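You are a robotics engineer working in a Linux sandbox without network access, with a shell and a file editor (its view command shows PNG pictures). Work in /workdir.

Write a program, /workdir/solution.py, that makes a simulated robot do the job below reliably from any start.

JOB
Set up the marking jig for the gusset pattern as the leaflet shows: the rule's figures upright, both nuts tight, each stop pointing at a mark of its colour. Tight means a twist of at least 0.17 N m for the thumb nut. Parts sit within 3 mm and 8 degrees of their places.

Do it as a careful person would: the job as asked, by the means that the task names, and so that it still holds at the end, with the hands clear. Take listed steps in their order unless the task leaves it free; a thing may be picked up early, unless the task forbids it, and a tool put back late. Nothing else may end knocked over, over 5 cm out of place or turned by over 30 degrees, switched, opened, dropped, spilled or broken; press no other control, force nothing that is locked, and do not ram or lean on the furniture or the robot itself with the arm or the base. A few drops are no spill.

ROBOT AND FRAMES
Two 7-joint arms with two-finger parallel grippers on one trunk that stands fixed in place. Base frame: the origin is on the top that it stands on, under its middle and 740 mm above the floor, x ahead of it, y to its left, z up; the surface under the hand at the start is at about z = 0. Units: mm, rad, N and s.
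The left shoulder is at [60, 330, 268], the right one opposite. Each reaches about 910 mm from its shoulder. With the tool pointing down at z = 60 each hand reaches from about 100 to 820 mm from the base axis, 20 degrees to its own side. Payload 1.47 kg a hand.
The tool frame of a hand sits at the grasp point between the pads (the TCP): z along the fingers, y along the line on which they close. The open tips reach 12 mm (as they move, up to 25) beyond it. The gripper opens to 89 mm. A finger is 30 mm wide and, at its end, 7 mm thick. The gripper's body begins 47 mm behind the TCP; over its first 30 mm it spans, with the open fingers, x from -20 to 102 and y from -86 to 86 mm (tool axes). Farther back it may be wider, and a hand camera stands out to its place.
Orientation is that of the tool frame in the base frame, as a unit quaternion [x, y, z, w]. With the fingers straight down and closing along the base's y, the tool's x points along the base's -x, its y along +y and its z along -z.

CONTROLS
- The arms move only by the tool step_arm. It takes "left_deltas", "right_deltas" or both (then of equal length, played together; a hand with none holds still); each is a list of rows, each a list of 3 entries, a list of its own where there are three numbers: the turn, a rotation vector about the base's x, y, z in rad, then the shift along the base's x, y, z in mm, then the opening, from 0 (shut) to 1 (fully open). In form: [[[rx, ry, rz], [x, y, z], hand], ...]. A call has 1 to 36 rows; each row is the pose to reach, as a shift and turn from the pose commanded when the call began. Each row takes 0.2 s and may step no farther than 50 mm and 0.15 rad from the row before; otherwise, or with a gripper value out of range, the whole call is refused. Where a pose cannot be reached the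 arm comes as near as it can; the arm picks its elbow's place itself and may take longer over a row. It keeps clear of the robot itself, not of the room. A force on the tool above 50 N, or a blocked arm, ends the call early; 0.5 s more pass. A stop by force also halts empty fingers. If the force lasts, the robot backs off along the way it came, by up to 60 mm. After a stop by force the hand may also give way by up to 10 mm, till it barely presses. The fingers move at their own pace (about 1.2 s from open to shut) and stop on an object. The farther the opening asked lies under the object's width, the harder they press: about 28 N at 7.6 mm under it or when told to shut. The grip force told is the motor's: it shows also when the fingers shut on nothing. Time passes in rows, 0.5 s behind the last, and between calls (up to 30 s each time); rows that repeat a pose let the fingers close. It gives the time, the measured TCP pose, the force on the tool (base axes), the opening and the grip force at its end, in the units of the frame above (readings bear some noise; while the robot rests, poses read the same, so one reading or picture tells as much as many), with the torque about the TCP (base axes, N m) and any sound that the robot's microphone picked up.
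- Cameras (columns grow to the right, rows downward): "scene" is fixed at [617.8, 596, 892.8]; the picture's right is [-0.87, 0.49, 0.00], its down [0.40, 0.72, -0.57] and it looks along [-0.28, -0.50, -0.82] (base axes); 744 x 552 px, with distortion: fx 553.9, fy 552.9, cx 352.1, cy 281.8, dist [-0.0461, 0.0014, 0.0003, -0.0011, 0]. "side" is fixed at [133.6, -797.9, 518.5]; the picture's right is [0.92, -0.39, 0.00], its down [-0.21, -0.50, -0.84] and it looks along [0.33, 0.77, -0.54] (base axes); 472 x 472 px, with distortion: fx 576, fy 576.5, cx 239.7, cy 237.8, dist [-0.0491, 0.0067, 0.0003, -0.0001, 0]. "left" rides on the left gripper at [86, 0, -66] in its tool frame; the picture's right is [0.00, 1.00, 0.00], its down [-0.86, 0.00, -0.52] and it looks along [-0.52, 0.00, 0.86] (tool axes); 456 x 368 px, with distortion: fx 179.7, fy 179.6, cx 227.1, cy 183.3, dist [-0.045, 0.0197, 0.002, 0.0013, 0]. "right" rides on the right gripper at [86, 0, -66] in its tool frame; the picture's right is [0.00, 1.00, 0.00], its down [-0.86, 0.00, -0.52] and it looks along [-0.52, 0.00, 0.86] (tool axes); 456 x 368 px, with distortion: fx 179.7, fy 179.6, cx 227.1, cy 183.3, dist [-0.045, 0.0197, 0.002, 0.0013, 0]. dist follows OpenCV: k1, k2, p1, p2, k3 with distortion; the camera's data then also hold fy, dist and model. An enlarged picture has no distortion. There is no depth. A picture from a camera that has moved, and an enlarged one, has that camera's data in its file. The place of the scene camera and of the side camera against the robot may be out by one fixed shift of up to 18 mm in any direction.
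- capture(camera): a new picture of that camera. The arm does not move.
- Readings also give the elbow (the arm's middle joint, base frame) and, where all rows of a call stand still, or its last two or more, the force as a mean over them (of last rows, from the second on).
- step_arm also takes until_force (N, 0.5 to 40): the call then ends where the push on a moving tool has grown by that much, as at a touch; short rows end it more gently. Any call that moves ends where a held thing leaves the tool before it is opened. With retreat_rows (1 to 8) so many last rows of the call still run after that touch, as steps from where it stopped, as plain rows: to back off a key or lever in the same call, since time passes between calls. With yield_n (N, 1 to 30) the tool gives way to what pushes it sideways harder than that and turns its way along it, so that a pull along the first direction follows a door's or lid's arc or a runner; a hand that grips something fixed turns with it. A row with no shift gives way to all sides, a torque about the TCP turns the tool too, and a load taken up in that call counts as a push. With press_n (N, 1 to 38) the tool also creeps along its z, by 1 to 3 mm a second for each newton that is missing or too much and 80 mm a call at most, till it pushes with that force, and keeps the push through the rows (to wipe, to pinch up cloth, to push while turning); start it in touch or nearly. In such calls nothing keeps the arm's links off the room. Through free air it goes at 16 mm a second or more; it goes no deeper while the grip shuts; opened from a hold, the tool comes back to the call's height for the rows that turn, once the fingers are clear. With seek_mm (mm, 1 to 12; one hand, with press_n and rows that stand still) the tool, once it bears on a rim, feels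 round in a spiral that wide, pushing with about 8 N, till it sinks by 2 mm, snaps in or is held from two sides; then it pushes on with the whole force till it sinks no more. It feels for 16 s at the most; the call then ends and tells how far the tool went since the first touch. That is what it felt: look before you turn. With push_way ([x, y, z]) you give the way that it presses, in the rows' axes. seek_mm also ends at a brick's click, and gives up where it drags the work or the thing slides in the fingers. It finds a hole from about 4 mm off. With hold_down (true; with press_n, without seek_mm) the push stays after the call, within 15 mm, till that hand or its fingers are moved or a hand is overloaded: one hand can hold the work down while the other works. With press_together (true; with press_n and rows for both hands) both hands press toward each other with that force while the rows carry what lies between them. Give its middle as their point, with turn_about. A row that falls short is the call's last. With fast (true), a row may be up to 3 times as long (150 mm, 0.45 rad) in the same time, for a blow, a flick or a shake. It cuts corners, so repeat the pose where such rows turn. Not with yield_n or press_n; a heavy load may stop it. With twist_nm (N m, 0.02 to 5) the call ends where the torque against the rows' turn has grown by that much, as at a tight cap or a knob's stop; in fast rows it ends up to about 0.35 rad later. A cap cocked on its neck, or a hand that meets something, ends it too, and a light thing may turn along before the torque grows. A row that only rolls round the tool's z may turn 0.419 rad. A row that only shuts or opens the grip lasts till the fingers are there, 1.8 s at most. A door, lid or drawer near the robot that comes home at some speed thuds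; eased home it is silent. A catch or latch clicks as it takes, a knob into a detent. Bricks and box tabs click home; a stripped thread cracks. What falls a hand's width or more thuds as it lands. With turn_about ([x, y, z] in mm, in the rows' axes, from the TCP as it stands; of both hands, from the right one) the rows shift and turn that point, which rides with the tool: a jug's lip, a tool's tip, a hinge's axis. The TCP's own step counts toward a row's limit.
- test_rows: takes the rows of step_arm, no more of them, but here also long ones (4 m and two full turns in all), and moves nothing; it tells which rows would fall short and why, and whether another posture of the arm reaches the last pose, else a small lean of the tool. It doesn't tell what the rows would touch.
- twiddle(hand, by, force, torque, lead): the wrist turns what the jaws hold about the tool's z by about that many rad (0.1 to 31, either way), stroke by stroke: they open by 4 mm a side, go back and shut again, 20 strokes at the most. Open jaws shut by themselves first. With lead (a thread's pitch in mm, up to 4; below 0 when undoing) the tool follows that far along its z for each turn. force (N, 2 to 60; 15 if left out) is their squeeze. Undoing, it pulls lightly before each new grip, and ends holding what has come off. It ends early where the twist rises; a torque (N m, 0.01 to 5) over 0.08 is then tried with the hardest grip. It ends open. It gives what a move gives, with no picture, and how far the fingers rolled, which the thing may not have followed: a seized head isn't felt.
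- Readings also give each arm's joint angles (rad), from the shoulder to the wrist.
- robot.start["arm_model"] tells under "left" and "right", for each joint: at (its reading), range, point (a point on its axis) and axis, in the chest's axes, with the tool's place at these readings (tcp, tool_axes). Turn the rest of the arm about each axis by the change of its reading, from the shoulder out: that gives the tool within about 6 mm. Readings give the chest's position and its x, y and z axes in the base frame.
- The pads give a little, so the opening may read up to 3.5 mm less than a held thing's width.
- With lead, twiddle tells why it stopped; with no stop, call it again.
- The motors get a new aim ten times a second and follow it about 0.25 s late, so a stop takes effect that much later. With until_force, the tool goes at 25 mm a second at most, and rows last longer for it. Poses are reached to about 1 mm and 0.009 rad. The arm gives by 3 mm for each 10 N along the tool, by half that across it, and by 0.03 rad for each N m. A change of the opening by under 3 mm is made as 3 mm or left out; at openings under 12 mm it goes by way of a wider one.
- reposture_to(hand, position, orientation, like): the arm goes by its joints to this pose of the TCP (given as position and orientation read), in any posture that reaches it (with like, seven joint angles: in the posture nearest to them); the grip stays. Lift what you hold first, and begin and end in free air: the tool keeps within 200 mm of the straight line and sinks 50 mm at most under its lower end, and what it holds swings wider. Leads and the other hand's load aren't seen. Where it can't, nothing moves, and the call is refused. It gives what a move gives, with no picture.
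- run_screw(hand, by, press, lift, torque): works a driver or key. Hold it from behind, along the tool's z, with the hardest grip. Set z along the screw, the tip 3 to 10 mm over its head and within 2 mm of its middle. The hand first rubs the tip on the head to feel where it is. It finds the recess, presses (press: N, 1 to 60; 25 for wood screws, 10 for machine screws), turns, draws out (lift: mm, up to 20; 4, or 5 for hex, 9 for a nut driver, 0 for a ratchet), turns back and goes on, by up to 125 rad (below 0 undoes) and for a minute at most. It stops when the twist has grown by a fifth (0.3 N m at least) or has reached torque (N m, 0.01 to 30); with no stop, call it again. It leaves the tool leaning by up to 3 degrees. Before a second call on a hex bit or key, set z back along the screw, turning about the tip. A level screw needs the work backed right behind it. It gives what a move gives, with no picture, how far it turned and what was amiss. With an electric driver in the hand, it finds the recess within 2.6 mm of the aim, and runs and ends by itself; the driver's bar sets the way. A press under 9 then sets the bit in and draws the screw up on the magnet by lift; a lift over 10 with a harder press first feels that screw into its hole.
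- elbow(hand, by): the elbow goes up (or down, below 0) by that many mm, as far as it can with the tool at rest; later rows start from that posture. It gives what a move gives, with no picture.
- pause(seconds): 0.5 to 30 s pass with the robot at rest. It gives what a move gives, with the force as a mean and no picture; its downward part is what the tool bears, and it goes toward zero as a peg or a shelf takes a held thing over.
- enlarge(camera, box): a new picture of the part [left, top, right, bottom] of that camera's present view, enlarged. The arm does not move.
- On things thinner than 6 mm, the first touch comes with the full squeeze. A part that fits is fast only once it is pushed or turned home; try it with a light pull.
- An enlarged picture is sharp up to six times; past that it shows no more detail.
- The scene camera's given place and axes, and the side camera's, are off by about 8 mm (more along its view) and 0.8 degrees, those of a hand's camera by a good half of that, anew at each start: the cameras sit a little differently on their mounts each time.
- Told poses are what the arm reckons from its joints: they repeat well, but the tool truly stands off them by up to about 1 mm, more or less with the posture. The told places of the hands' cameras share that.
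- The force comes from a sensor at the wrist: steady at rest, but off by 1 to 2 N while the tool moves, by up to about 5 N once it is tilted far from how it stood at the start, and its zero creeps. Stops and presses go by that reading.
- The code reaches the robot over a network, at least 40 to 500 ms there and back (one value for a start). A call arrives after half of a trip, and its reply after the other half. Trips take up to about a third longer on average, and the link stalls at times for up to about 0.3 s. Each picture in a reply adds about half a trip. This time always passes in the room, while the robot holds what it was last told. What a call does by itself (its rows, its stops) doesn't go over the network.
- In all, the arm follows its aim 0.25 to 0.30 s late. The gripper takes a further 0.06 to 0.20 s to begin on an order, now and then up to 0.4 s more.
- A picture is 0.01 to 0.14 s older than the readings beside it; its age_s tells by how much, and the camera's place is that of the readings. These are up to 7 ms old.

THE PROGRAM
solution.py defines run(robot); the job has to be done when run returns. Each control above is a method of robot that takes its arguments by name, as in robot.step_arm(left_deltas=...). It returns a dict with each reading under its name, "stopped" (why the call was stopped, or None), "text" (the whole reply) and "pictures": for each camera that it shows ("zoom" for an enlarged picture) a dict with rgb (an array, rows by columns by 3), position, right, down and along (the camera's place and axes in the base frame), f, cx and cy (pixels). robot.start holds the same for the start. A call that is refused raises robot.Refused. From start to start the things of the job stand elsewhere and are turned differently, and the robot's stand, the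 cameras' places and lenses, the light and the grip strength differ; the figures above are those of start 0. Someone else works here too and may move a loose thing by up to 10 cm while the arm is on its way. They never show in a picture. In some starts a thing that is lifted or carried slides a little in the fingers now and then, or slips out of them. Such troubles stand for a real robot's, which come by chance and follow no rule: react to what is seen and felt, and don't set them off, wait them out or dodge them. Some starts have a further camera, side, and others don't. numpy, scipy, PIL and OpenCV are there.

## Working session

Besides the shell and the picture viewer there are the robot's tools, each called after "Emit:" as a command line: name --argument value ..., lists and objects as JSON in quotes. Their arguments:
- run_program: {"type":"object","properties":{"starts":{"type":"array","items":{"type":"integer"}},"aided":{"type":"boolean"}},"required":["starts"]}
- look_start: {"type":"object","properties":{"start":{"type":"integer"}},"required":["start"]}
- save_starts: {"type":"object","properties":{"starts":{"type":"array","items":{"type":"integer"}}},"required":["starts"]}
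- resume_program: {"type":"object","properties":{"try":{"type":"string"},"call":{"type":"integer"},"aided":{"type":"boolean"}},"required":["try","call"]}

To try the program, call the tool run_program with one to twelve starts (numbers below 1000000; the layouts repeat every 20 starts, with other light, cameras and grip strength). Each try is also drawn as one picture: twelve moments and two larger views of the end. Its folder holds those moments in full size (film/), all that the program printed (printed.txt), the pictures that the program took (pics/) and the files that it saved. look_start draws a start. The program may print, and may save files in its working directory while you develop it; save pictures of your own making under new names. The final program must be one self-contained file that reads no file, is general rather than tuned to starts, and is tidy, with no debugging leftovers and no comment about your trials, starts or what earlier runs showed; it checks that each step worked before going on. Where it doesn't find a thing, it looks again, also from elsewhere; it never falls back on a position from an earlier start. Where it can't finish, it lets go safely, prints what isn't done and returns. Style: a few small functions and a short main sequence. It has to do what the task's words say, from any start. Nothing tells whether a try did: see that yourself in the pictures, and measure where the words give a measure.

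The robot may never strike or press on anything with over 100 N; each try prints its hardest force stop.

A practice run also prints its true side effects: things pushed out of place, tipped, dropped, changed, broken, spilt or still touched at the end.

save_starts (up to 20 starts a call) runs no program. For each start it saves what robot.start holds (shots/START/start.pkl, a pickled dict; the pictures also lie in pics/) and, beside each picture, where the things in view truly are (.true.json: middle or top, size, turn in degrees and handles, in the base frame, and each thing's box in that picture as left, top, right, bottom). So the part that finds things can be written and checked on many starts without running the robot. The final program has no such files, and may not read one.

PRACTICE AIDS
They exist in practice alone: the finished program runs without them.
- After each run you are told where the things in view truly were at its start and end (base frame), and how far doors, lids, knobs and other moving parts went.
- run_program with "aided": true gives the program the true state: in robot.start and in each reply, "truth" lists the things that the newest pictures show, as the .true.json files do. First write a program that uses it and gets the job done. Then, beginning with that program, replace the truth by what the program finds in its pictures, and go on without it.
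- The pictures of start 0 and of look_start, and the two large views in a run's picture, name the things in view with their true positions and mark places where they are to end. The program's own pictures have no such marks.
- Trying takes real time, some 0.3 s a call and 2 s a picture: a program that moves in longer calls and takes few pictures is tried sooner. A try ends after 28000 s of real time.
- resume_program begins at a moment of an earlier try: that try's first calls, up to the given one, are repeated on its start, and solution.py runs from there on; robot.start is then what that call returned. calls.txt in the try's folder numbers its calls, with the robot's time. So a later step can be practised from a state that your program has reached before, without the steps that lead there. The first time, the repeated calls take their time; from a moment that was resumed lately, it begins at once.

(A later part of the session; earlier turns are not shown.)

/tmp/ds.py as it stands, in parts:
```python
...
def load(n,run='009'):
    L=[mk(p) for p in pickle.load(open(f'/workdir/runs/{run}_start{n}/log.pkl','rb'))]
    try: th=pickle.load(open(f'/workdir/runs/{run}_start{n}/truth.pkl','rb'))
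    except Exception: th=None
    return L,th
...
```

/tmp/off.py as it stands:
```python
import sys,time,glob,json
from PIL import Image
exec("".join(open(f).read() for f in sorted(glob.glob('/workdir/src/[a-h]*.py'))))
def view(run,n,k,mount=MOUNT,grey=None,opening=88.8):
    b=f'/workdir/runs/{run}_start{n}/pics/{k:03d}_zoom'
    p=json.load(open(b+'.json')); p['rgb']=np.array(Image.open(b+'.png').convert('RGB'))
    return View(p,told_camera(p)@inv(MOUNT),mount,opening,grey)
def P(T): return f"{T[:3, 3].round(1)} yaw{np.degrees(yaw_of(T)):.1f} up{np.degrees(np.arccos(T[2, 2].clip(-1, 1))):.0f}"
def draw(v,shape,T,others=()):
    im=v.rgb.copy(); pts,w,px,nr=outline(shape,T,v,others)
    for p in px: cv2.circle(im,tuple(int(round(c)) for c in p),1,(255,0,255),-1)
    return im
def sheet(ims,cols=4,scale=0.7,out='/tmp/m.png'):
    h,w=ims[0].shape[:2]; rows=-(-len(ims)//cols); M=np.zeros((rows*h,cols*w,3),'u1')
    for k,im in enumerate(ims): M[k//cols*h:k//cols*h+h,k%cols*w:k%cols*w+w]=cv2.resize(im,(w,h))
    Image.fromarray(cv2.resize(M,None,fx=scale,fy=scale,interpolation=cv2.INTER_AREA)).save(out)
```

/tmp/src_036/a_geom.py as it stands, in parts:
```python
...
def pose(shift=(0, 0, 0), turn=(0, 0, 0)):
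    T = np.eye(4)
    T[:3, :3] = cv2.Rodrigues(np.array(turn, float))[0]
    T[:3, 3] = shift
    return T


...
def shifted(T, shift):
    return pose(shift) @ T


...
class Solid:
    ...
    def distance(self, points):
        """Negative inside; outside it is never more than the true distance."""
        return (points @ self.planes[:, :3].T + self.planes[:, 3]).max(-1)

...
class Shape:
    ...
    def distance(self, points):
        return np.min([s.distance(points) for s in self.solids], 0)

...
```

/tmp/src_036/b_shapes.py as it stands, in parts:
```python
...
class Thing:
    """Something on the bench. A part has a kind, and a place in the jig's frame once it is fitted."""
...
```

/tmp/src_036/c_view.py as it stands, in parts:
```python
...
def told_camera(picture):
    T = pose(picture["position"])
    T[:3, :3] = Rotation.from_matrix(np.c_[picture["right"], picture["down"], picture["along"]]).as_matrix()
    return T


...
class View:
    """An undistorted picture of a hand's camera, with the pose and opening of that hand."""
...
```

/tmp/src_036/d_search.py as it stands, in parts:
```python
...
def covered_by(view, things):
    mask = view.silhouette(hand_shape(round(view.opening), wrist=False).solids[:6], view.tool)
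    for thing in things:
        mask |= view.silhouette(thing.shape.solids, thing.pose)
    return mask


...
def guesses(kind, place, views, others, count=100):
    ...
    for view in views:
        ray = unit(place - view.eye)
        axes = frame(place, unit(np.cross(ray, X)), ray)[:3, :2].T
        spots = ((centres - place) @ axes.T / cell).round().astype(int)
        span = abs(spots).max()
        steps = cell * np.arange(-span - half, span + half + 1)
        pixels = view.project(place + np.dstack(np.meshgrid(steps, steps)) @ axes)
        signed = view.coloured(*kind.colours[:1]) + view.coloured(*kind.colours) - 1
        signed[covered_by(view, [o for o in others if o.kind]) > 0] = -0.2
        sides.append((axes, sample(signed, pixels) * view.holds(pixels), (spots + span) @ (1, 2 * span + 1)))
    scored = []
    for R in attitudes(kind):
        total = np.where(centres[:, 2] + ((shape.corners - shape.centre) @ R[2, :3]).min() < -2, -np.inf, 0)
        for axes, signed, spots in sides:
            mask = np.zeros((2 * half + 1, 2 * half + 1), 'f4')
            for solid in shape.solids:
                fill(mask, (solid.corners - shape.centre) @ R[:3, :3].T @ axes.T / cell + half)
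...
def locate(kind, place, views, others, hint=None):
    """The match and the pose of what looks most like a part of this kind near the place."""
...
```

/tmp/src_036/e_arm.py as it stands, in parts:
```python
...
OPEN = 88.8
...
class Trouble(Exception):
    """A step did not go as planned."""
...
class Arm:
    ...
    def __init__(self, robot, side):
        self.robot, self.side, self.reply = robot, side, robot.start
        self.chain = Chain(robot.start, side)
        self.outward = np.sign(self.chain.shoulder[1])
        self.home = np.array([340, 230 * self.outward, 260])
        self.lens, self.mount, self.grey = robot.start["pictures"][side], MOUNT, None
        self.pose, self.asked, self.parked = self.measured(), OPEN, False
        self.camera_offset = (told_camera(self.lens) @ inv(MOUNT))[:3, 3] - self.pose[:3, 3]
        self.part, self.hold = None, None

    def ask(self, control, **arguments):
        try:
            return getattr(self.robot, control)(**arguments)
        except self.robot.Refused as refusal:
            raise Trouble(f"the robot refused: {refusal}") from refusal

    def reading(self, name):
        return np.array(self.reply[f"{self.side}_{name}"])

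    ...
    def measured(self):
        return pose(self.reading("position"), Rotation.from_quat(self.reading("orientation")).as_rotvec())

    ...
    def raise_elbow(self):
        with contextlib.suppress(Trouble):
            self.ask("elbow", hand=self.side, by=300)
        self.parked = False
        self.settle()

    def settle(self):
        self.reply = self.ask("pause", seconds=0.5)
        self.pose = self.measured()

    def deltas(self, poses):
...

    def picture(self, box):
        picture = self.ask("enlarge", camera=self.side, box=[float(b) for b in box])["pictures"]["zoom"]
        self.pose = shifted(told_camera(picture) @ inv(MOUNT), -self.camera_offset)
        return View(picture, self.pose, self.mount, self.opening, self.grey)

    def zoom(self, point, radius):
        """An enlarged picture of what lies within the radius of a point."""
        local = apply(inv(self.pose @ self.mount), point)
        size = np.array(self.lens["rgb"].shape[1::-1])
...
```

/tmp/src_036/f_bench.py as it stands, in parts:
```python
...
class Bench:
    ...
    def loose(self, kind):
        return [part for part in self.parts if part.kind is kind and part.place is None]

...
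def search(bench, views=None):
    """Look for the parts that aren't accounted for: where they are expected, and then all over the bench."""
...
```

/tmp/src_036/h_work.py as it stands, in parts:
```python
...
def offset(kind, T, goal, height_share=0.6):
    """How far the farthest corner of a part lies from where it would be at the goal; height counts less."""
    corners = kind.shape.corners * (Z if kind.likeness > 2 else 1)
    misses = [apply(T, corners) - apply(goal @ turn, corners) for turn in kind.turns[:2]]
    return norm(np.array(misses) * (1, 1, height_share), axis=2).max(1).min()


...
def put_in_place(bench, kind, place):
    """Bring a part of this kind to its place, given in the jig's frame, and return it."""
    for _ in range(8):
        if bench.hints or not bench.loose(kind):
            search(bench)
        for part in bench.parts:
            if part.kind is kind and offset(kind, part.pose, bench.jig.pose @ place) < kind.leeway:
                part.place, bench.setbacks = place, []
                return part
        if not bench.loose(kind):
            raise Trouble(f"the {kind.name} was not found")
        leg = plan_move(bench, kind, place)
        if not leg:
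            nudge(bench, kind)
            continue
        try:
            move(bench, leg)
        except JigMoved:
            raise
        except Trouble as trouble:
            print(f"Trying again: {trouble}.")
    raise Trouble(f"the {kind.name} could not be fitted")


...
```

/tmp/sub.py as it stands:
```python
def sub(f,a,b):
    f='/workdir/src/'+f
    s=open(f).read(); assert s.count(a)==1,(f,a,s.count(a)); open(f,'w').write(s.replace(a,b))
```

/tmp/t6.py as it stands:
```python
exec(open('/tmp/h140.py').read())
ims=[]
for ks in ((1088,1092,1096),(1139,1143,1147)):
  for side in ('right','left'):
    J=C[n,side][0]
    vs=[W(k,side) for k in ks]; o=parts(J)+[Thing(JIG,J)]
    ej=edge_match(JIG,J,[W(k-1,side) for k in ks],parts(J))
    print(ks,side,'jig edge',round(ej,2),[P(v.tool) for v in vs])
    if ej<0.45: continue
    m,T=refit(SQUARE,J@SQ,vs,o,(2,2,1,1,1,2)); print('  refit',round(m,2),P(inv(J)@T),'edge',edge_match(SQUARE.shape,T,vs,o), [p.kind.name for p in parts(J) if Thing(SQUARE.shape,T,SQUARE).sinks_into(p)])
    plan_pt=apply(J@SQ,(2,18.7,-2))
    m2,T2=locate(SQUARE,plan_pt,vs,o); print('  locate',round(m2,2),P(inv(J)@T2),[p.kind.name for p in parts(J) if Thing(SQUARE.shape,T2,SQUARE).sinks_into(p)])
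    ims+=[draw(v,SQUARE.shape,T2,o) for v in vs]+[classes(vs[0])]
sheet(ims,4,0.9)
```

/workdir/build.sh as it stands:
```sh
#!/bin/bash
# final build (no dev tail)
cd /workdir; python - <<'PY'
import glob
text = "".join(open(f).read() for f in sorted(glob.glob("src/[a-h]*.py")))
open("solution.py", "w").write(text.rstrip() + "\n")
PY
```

View /tmp/m.png

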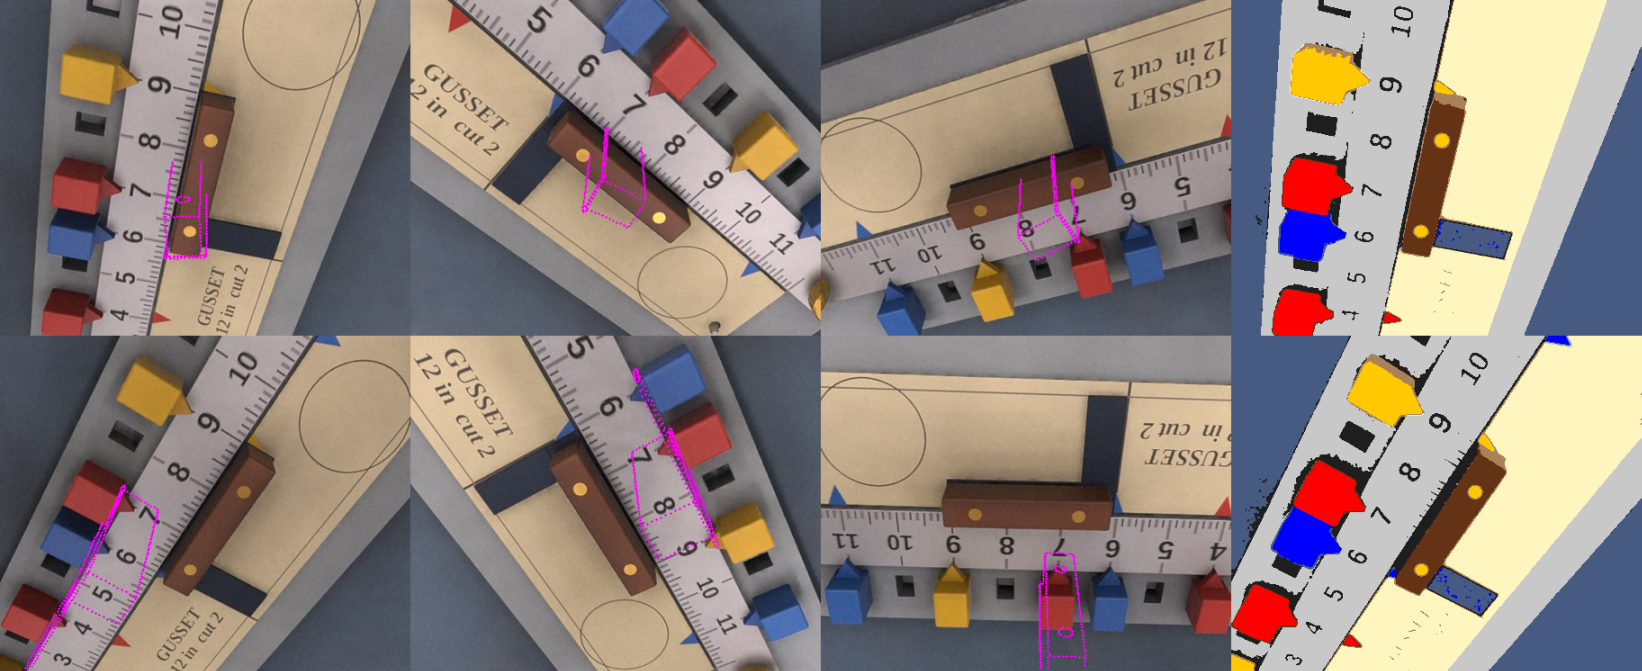

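```bash
cd /workdir; cat /tmp/sub.py; cat > /tmp/fix1.py <<'E'
exec(open('/tmp/sub.py').read())
sub('d_search.py',"signed[covered_by(view, [o for o in others if o.kind]) > 0] = -0.2","signed[covered_by(view, [o for o in others if o.kind and not o.kind.bite]) > 0] = -0.2")
sub('e_arm.py','''        self.pose, self.asked, self.parked = self.measured(), OPEN, False
        self.camera_offset = (told_camera(self.lens) @ inv(MOUNT))[:3, 3] - self.pose[:3, 3]
''','''        self.pose, self.asked, self.parked, self.settled = self.measured(), OPEN, False, True
''')
sub('e_arm.py','''        self.reply = self.ask("pause", seconds=0.5)
        self.pose = self.measured()
''','''        self.reply = self.ask("pause", seconds=0.5)
        self.pose, self.settled = self.measured(), True
''')
sub('e_arm.py','''        self.parked = False
        for start in range(0, len(poses), 36):''','''        self.parked = self.settled = False
        for start in range(0, len(poses), 36):''')
sub('e_arm.py','''    def picture(self, box):
        picture = self.ask("enlarge", camera=self.side, box=[float(b) for b in box])["pictures"]["zoom"]
        self.pose = shifted(told_camera(picture) @ inv(MOUNT), -self.camera_offset)
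''','''    def picture(self, box):
        """An enlarged picture, taken at rest. The camera's axes tell the tool's turn more finely than its reading."""
        if not self.settled:
            self.settle()
        picture = self.ask("enlarge", camera=self.side, box=[float(b) for b in box])["pictures"]["zoom"]
        self.pose = told_camera(picture) @ inv(MOUNT)
        self.pose[:3, 3] = self.reading("position")
''')
sub('h_work.py','''    for _ in range(8):
        if bench.hints or not bench.loose(kind):
            search(bench)
        for part in bench.parts:
            if part.kind is kind and offset(kind, part.pose, bench.jig.pose @ place) < kind.leeway:
                part.place, bench.setbacks = place, []
                return part
        if not bench.loose(kind):
            raise Trouble(f"the {kind.name} was not found")
''','''    for moves in itertools.count():
        if bench.hints or not bench.loose(kind):
            search(bench)
        for part in bench.parts:
            if part.kind is kind and offset(kind, part.pose, bench.jig.pose @ place) < kind.leeway:
                part.place, bench.setbacks = place, []
                return part
        if moves == 8 or not bench.loose(kind):
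            raise Trouble(f"the {kind.name} {'could not be fitted' if bench.loose(kind) else 'was not found'}")
''')
sub('h_work.py','''            print(f"Trying again: {trouble}.")
    raise Trouble(f"the {kind.name} could not be fitted")
''','''            print(f"Trying again: {trouble}.")
''')
E
python3 /tmp/fix1.py; diff -r src /tmp/src_036; export OMP_NUM_THREADS=1 OPENBLAS_NUM_THREADS=1; python3 /tmp/t6.py; ls runs/*/log.pkl | tail -40 | tr '\n' ' '
```

```text
def sub(f,a,b):
    f='/workdir/src/'+f
    s=open(f).read(); assert s.count(a)==1,(f,a,s.count(a)); open(f,'w').write(s.replace(a,b))
diff -r src/d_search.py /tmp/src_036/d_search.py
194c194
<         signed[covered_by(view, [o for o in others if o.kind and not o.kind.bite]) > 0] = -0.2
---
>         signed[covered_by(view, [o for o in others if o.kind]) > 0] = -0.2
diff -r src/e_arm.py /tmp/src_036/e_arm.py
106c106,107
<         self.pose, self.asked, self.parked, self.settled = self.measured(), OPEN, False, True
---
>         self.pose, self.asked, self.parked = self.measured(), OPEN, False
>         self.camera_offset = (told_camera(self.lens) @ inv(MOUNT))[:3, 3] - self.pose[:3, 3]
155c156
<         self.pose, self.settled = self.measured(), True
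---
>         self.pose = self.measured()
175c176
<         self.parked = self.settled = False
---
>         self.parked = False
218,220d218
<         """An enlarged picture, taken at rest. The camera's axes tell the tool's turn more finely than its reading."""
<         if not self.settled:
<             self.settle()
222,223c220
<         self.pose = told_camera(picture) @ inv(MOUNT)
<         self.pose[:3, 3] = self.reading("position")
---
>         self.pose = shifted(told_camera(picture) @ inv(MOUNT), -self.camera_offset)
diff -r src/h_work.py /tmp/src_036/h_work.py
187c187
<     for moves in itertools.count():
---
>     for _ in range(8):
194,195c194,195
<         if moves == 8 or not bench.loose(kind):
<             raise Trouble(f"the {kind.name} {'could not be fitted' if bench.loose(kind) else 'was not found'}")
---
>         if not bench.loose(kind):
>             raise Trouble(f"the {kind.name} was not found")
205a206
>     raise Trouble(f"the {kind.name} could not be fitted")
(1088, 1092, 1096) right jig edge 0.82 ['[400.7 -36.6 181.2] yaw-77.2 up180', '[408.5  -9.  179.9] yaw42.5 up180', '[381.7 -15.4 181. ] yaw162.5 up180']
  refit 0.79 [ 38.7 -18.9  22.7] yaw0.2 up0 edge 0.8474770548614626 []
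  locate 0.79 [ 38.8 -18.9  22.9] yaw0.2 up0 []
(1088, 1092, 1096) left jig edge 0.35 ['[400.7 -36.6 181.2] yaw-77.2 up180', '[408.5  -9.  179.9] yaw42.5 up180', '[381.7 -15.4 181. ] yaw162.5 up180']
(1139, 1143, 1147) right jig edge 0.83 ['[413.7 -34.  181.1] yaw-58.3 up180', '[413.1  -6.4 180.5] yaw61.9 up180', '[388.1 -22.  180.5] yaw-178.3 up180']
  refit 0.81 [ 38.9 -18.9  22.7] yaw0.2 up0 edge 0.8722913244486472 []
  locate 0.81 [ 38.9 -18.9  22.8] yaw0.2 up0 []
(1139, 1143, 1147) left jig edge 0.3 ['[413.7 -34.  181.1] yaw-58.3 up180', '[413.1  -6.4 180.5] yaw61.9 up180', '[388.1 -22.  180.5] yaw-178.3 up180']
runs/027_start66/log.pkl runs/027_start67/log.pkl runs/027_start68/log.pkl runs/027_start71/log.pkl runs/027_start72/log.pkl runs/027_start75/log.pkl runs/027_start77/log.pkl runs/027_start78/log.pkl runs/028_start60/log.pkl runs/029_start80/log.pkl runs/029_start81/log.pkl runs/029_start82/log.pkl runs/029_start83/log.pkl runs/029_start84/log.pkl runs/029_start87/log.pkl runs/029_start89/log.pkl runs/029_start90/log.pkl runs/029_start91/log.pkl runs/029_start93/log.pkl runs/029_start94/log.pkl runs/029_start95/log.pkl runs/030_start84/log.pkl runs/031_start93/log.pkl runs/032_start102/log.pkl runs/032_start103/log.pkl runs/032_start113/log.pkl runs/032_start84/log.pkl runs/032_start85/log.pkl runs/032_start86/log.pkl runs/032_start88/log.pkl runs/032_start92/log.pkl runs/032_start96/log.pkl runs/032_start97/log.pkl runs/032_start98/log.pkl runs/032_start99/log.pkl runs/035_start129/log.pkl runs/037_start132/log.pkl runs/037_start140/log.pkl runs/037_start143/log.pkl runs/038_start140/log.pkl 
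```

```bash
cd /workdir; cat > /tmp/t7.py <<'E'
exec(open('/tmp/off.py').read())
import pickle
KK={k.name:k for k in KINDS}
def V(run,n,m):
    b=f'/workdir/runs/{run}_start{n}/pics/'
    fs=sorted(glob.glob(b+'*_zoom.json'),key=lambda f:int(f.split('/')[-1].split('_')[0]))
    calls=[l.split() for l in open(f'/workdir/runs/{run}_start{n}/calls.txt')]
    en=[int(c[0]) for c in calls if c[3]=='enlarge']
    f=fs[en.index(m['id'])]
    p=json.load(open(f)); p['rgb']=np.array(Image.open(f[:-4]+'png').convert('RGB'))
    return View(p,m['tool'],m['mount'],m['opening'],m['grey'])
cnt=0
for n in map(int,sys.argv[1:]):
    L=pickle.load(open(f'runs/032_start{n}/log.pkl','rb'))
    for e in L:
        if e[0]!='locate' or KK[e[2]].bite: continue
        _,c,name,place,vs,os_,hint,r=e
        others=[Thing(KK[k].shape,T,KK[k]) if k in KK else Thing(globals()[k],T) for k,T in os_]
        if not any(o.kind and o.kind.bite and o.distance(place[None])[0]<60 for o in others): continue
        views=[V('032',n,m) for m in vs]
        m,T=locate(KK[name],place,views,others,hint)
        d=offset(KK[name],T,r[1],1); cnt+=1
        if (d>2 or abs(m-r[0])>0.05) and max(m,r[0])>0.55: print(n,c,name,round(r[0],2),'->',round(m,2),'off',round(d,1),P(r[1]),P(T),flush=True)
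print('checked',cnt)
E
export OMP_NUM_THREADS=1 OPENBLAS_NUM_THREADS=1; (timeout 560 python3 /tmp/t7.py 84 85 86 88 92 96 > /tmp/o1.txt 2>&1 &  timeout 560 python3 /tmp/t7.py 97 98 99 102 103 113 > /tmp/o2.txt 2>&1; wait); cat /tmp/o1.txt /tmp/o2.txt
```

```text
checked 45
checked 30
```

```bash
cd /workdir; ./build.sh; awk 'length>120' solution.py; wc -l solution.py; md5sum solution.py; python3 -c "import ast;ast.parse(open('solution.py').read())"; python3 -m pyflakes solution.py 2>&1 | head; sed -n 1,30p solution.py; cp solution.py /tmp/solution_039.py; rm -rf /tmp/src_039; cp -r src /tmp/src_039
```

```text
2035 solution.py
9040cc3ad2a520585b12e402f6c55f75  solution.py
python3.13: No module named pyflakes
"""Set up the gusset marking jig as its leaflet shows."""
import contextlib
import copy
import functools
import itertools
import operator
from dataclasses import dataclass

import cv2
import numpy as np
from scipy.spatial import ConvexHull
from scipy.spatial.transform import Rotation

# ---------------------------------------------------------------- poses (4 x 4, mm)

X, Y, Z = np.eye(3)
inv = np.linalg.inv
norm = np.linalg.norm
first = operator.itemgetter(0)


def pose(shift=(0, 0, 0), turn=(0, 0, 0)):
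    T = np.eye(4)
    T[:3, :3] = cv2.Rodrigues(np.array(turn, float))[0]
    T[:3, 3] = shift
    return T


def flat(x, y, z=0.0, yaw=0.0):
    return pose((x, y, z), (0, 0, yaw))
```

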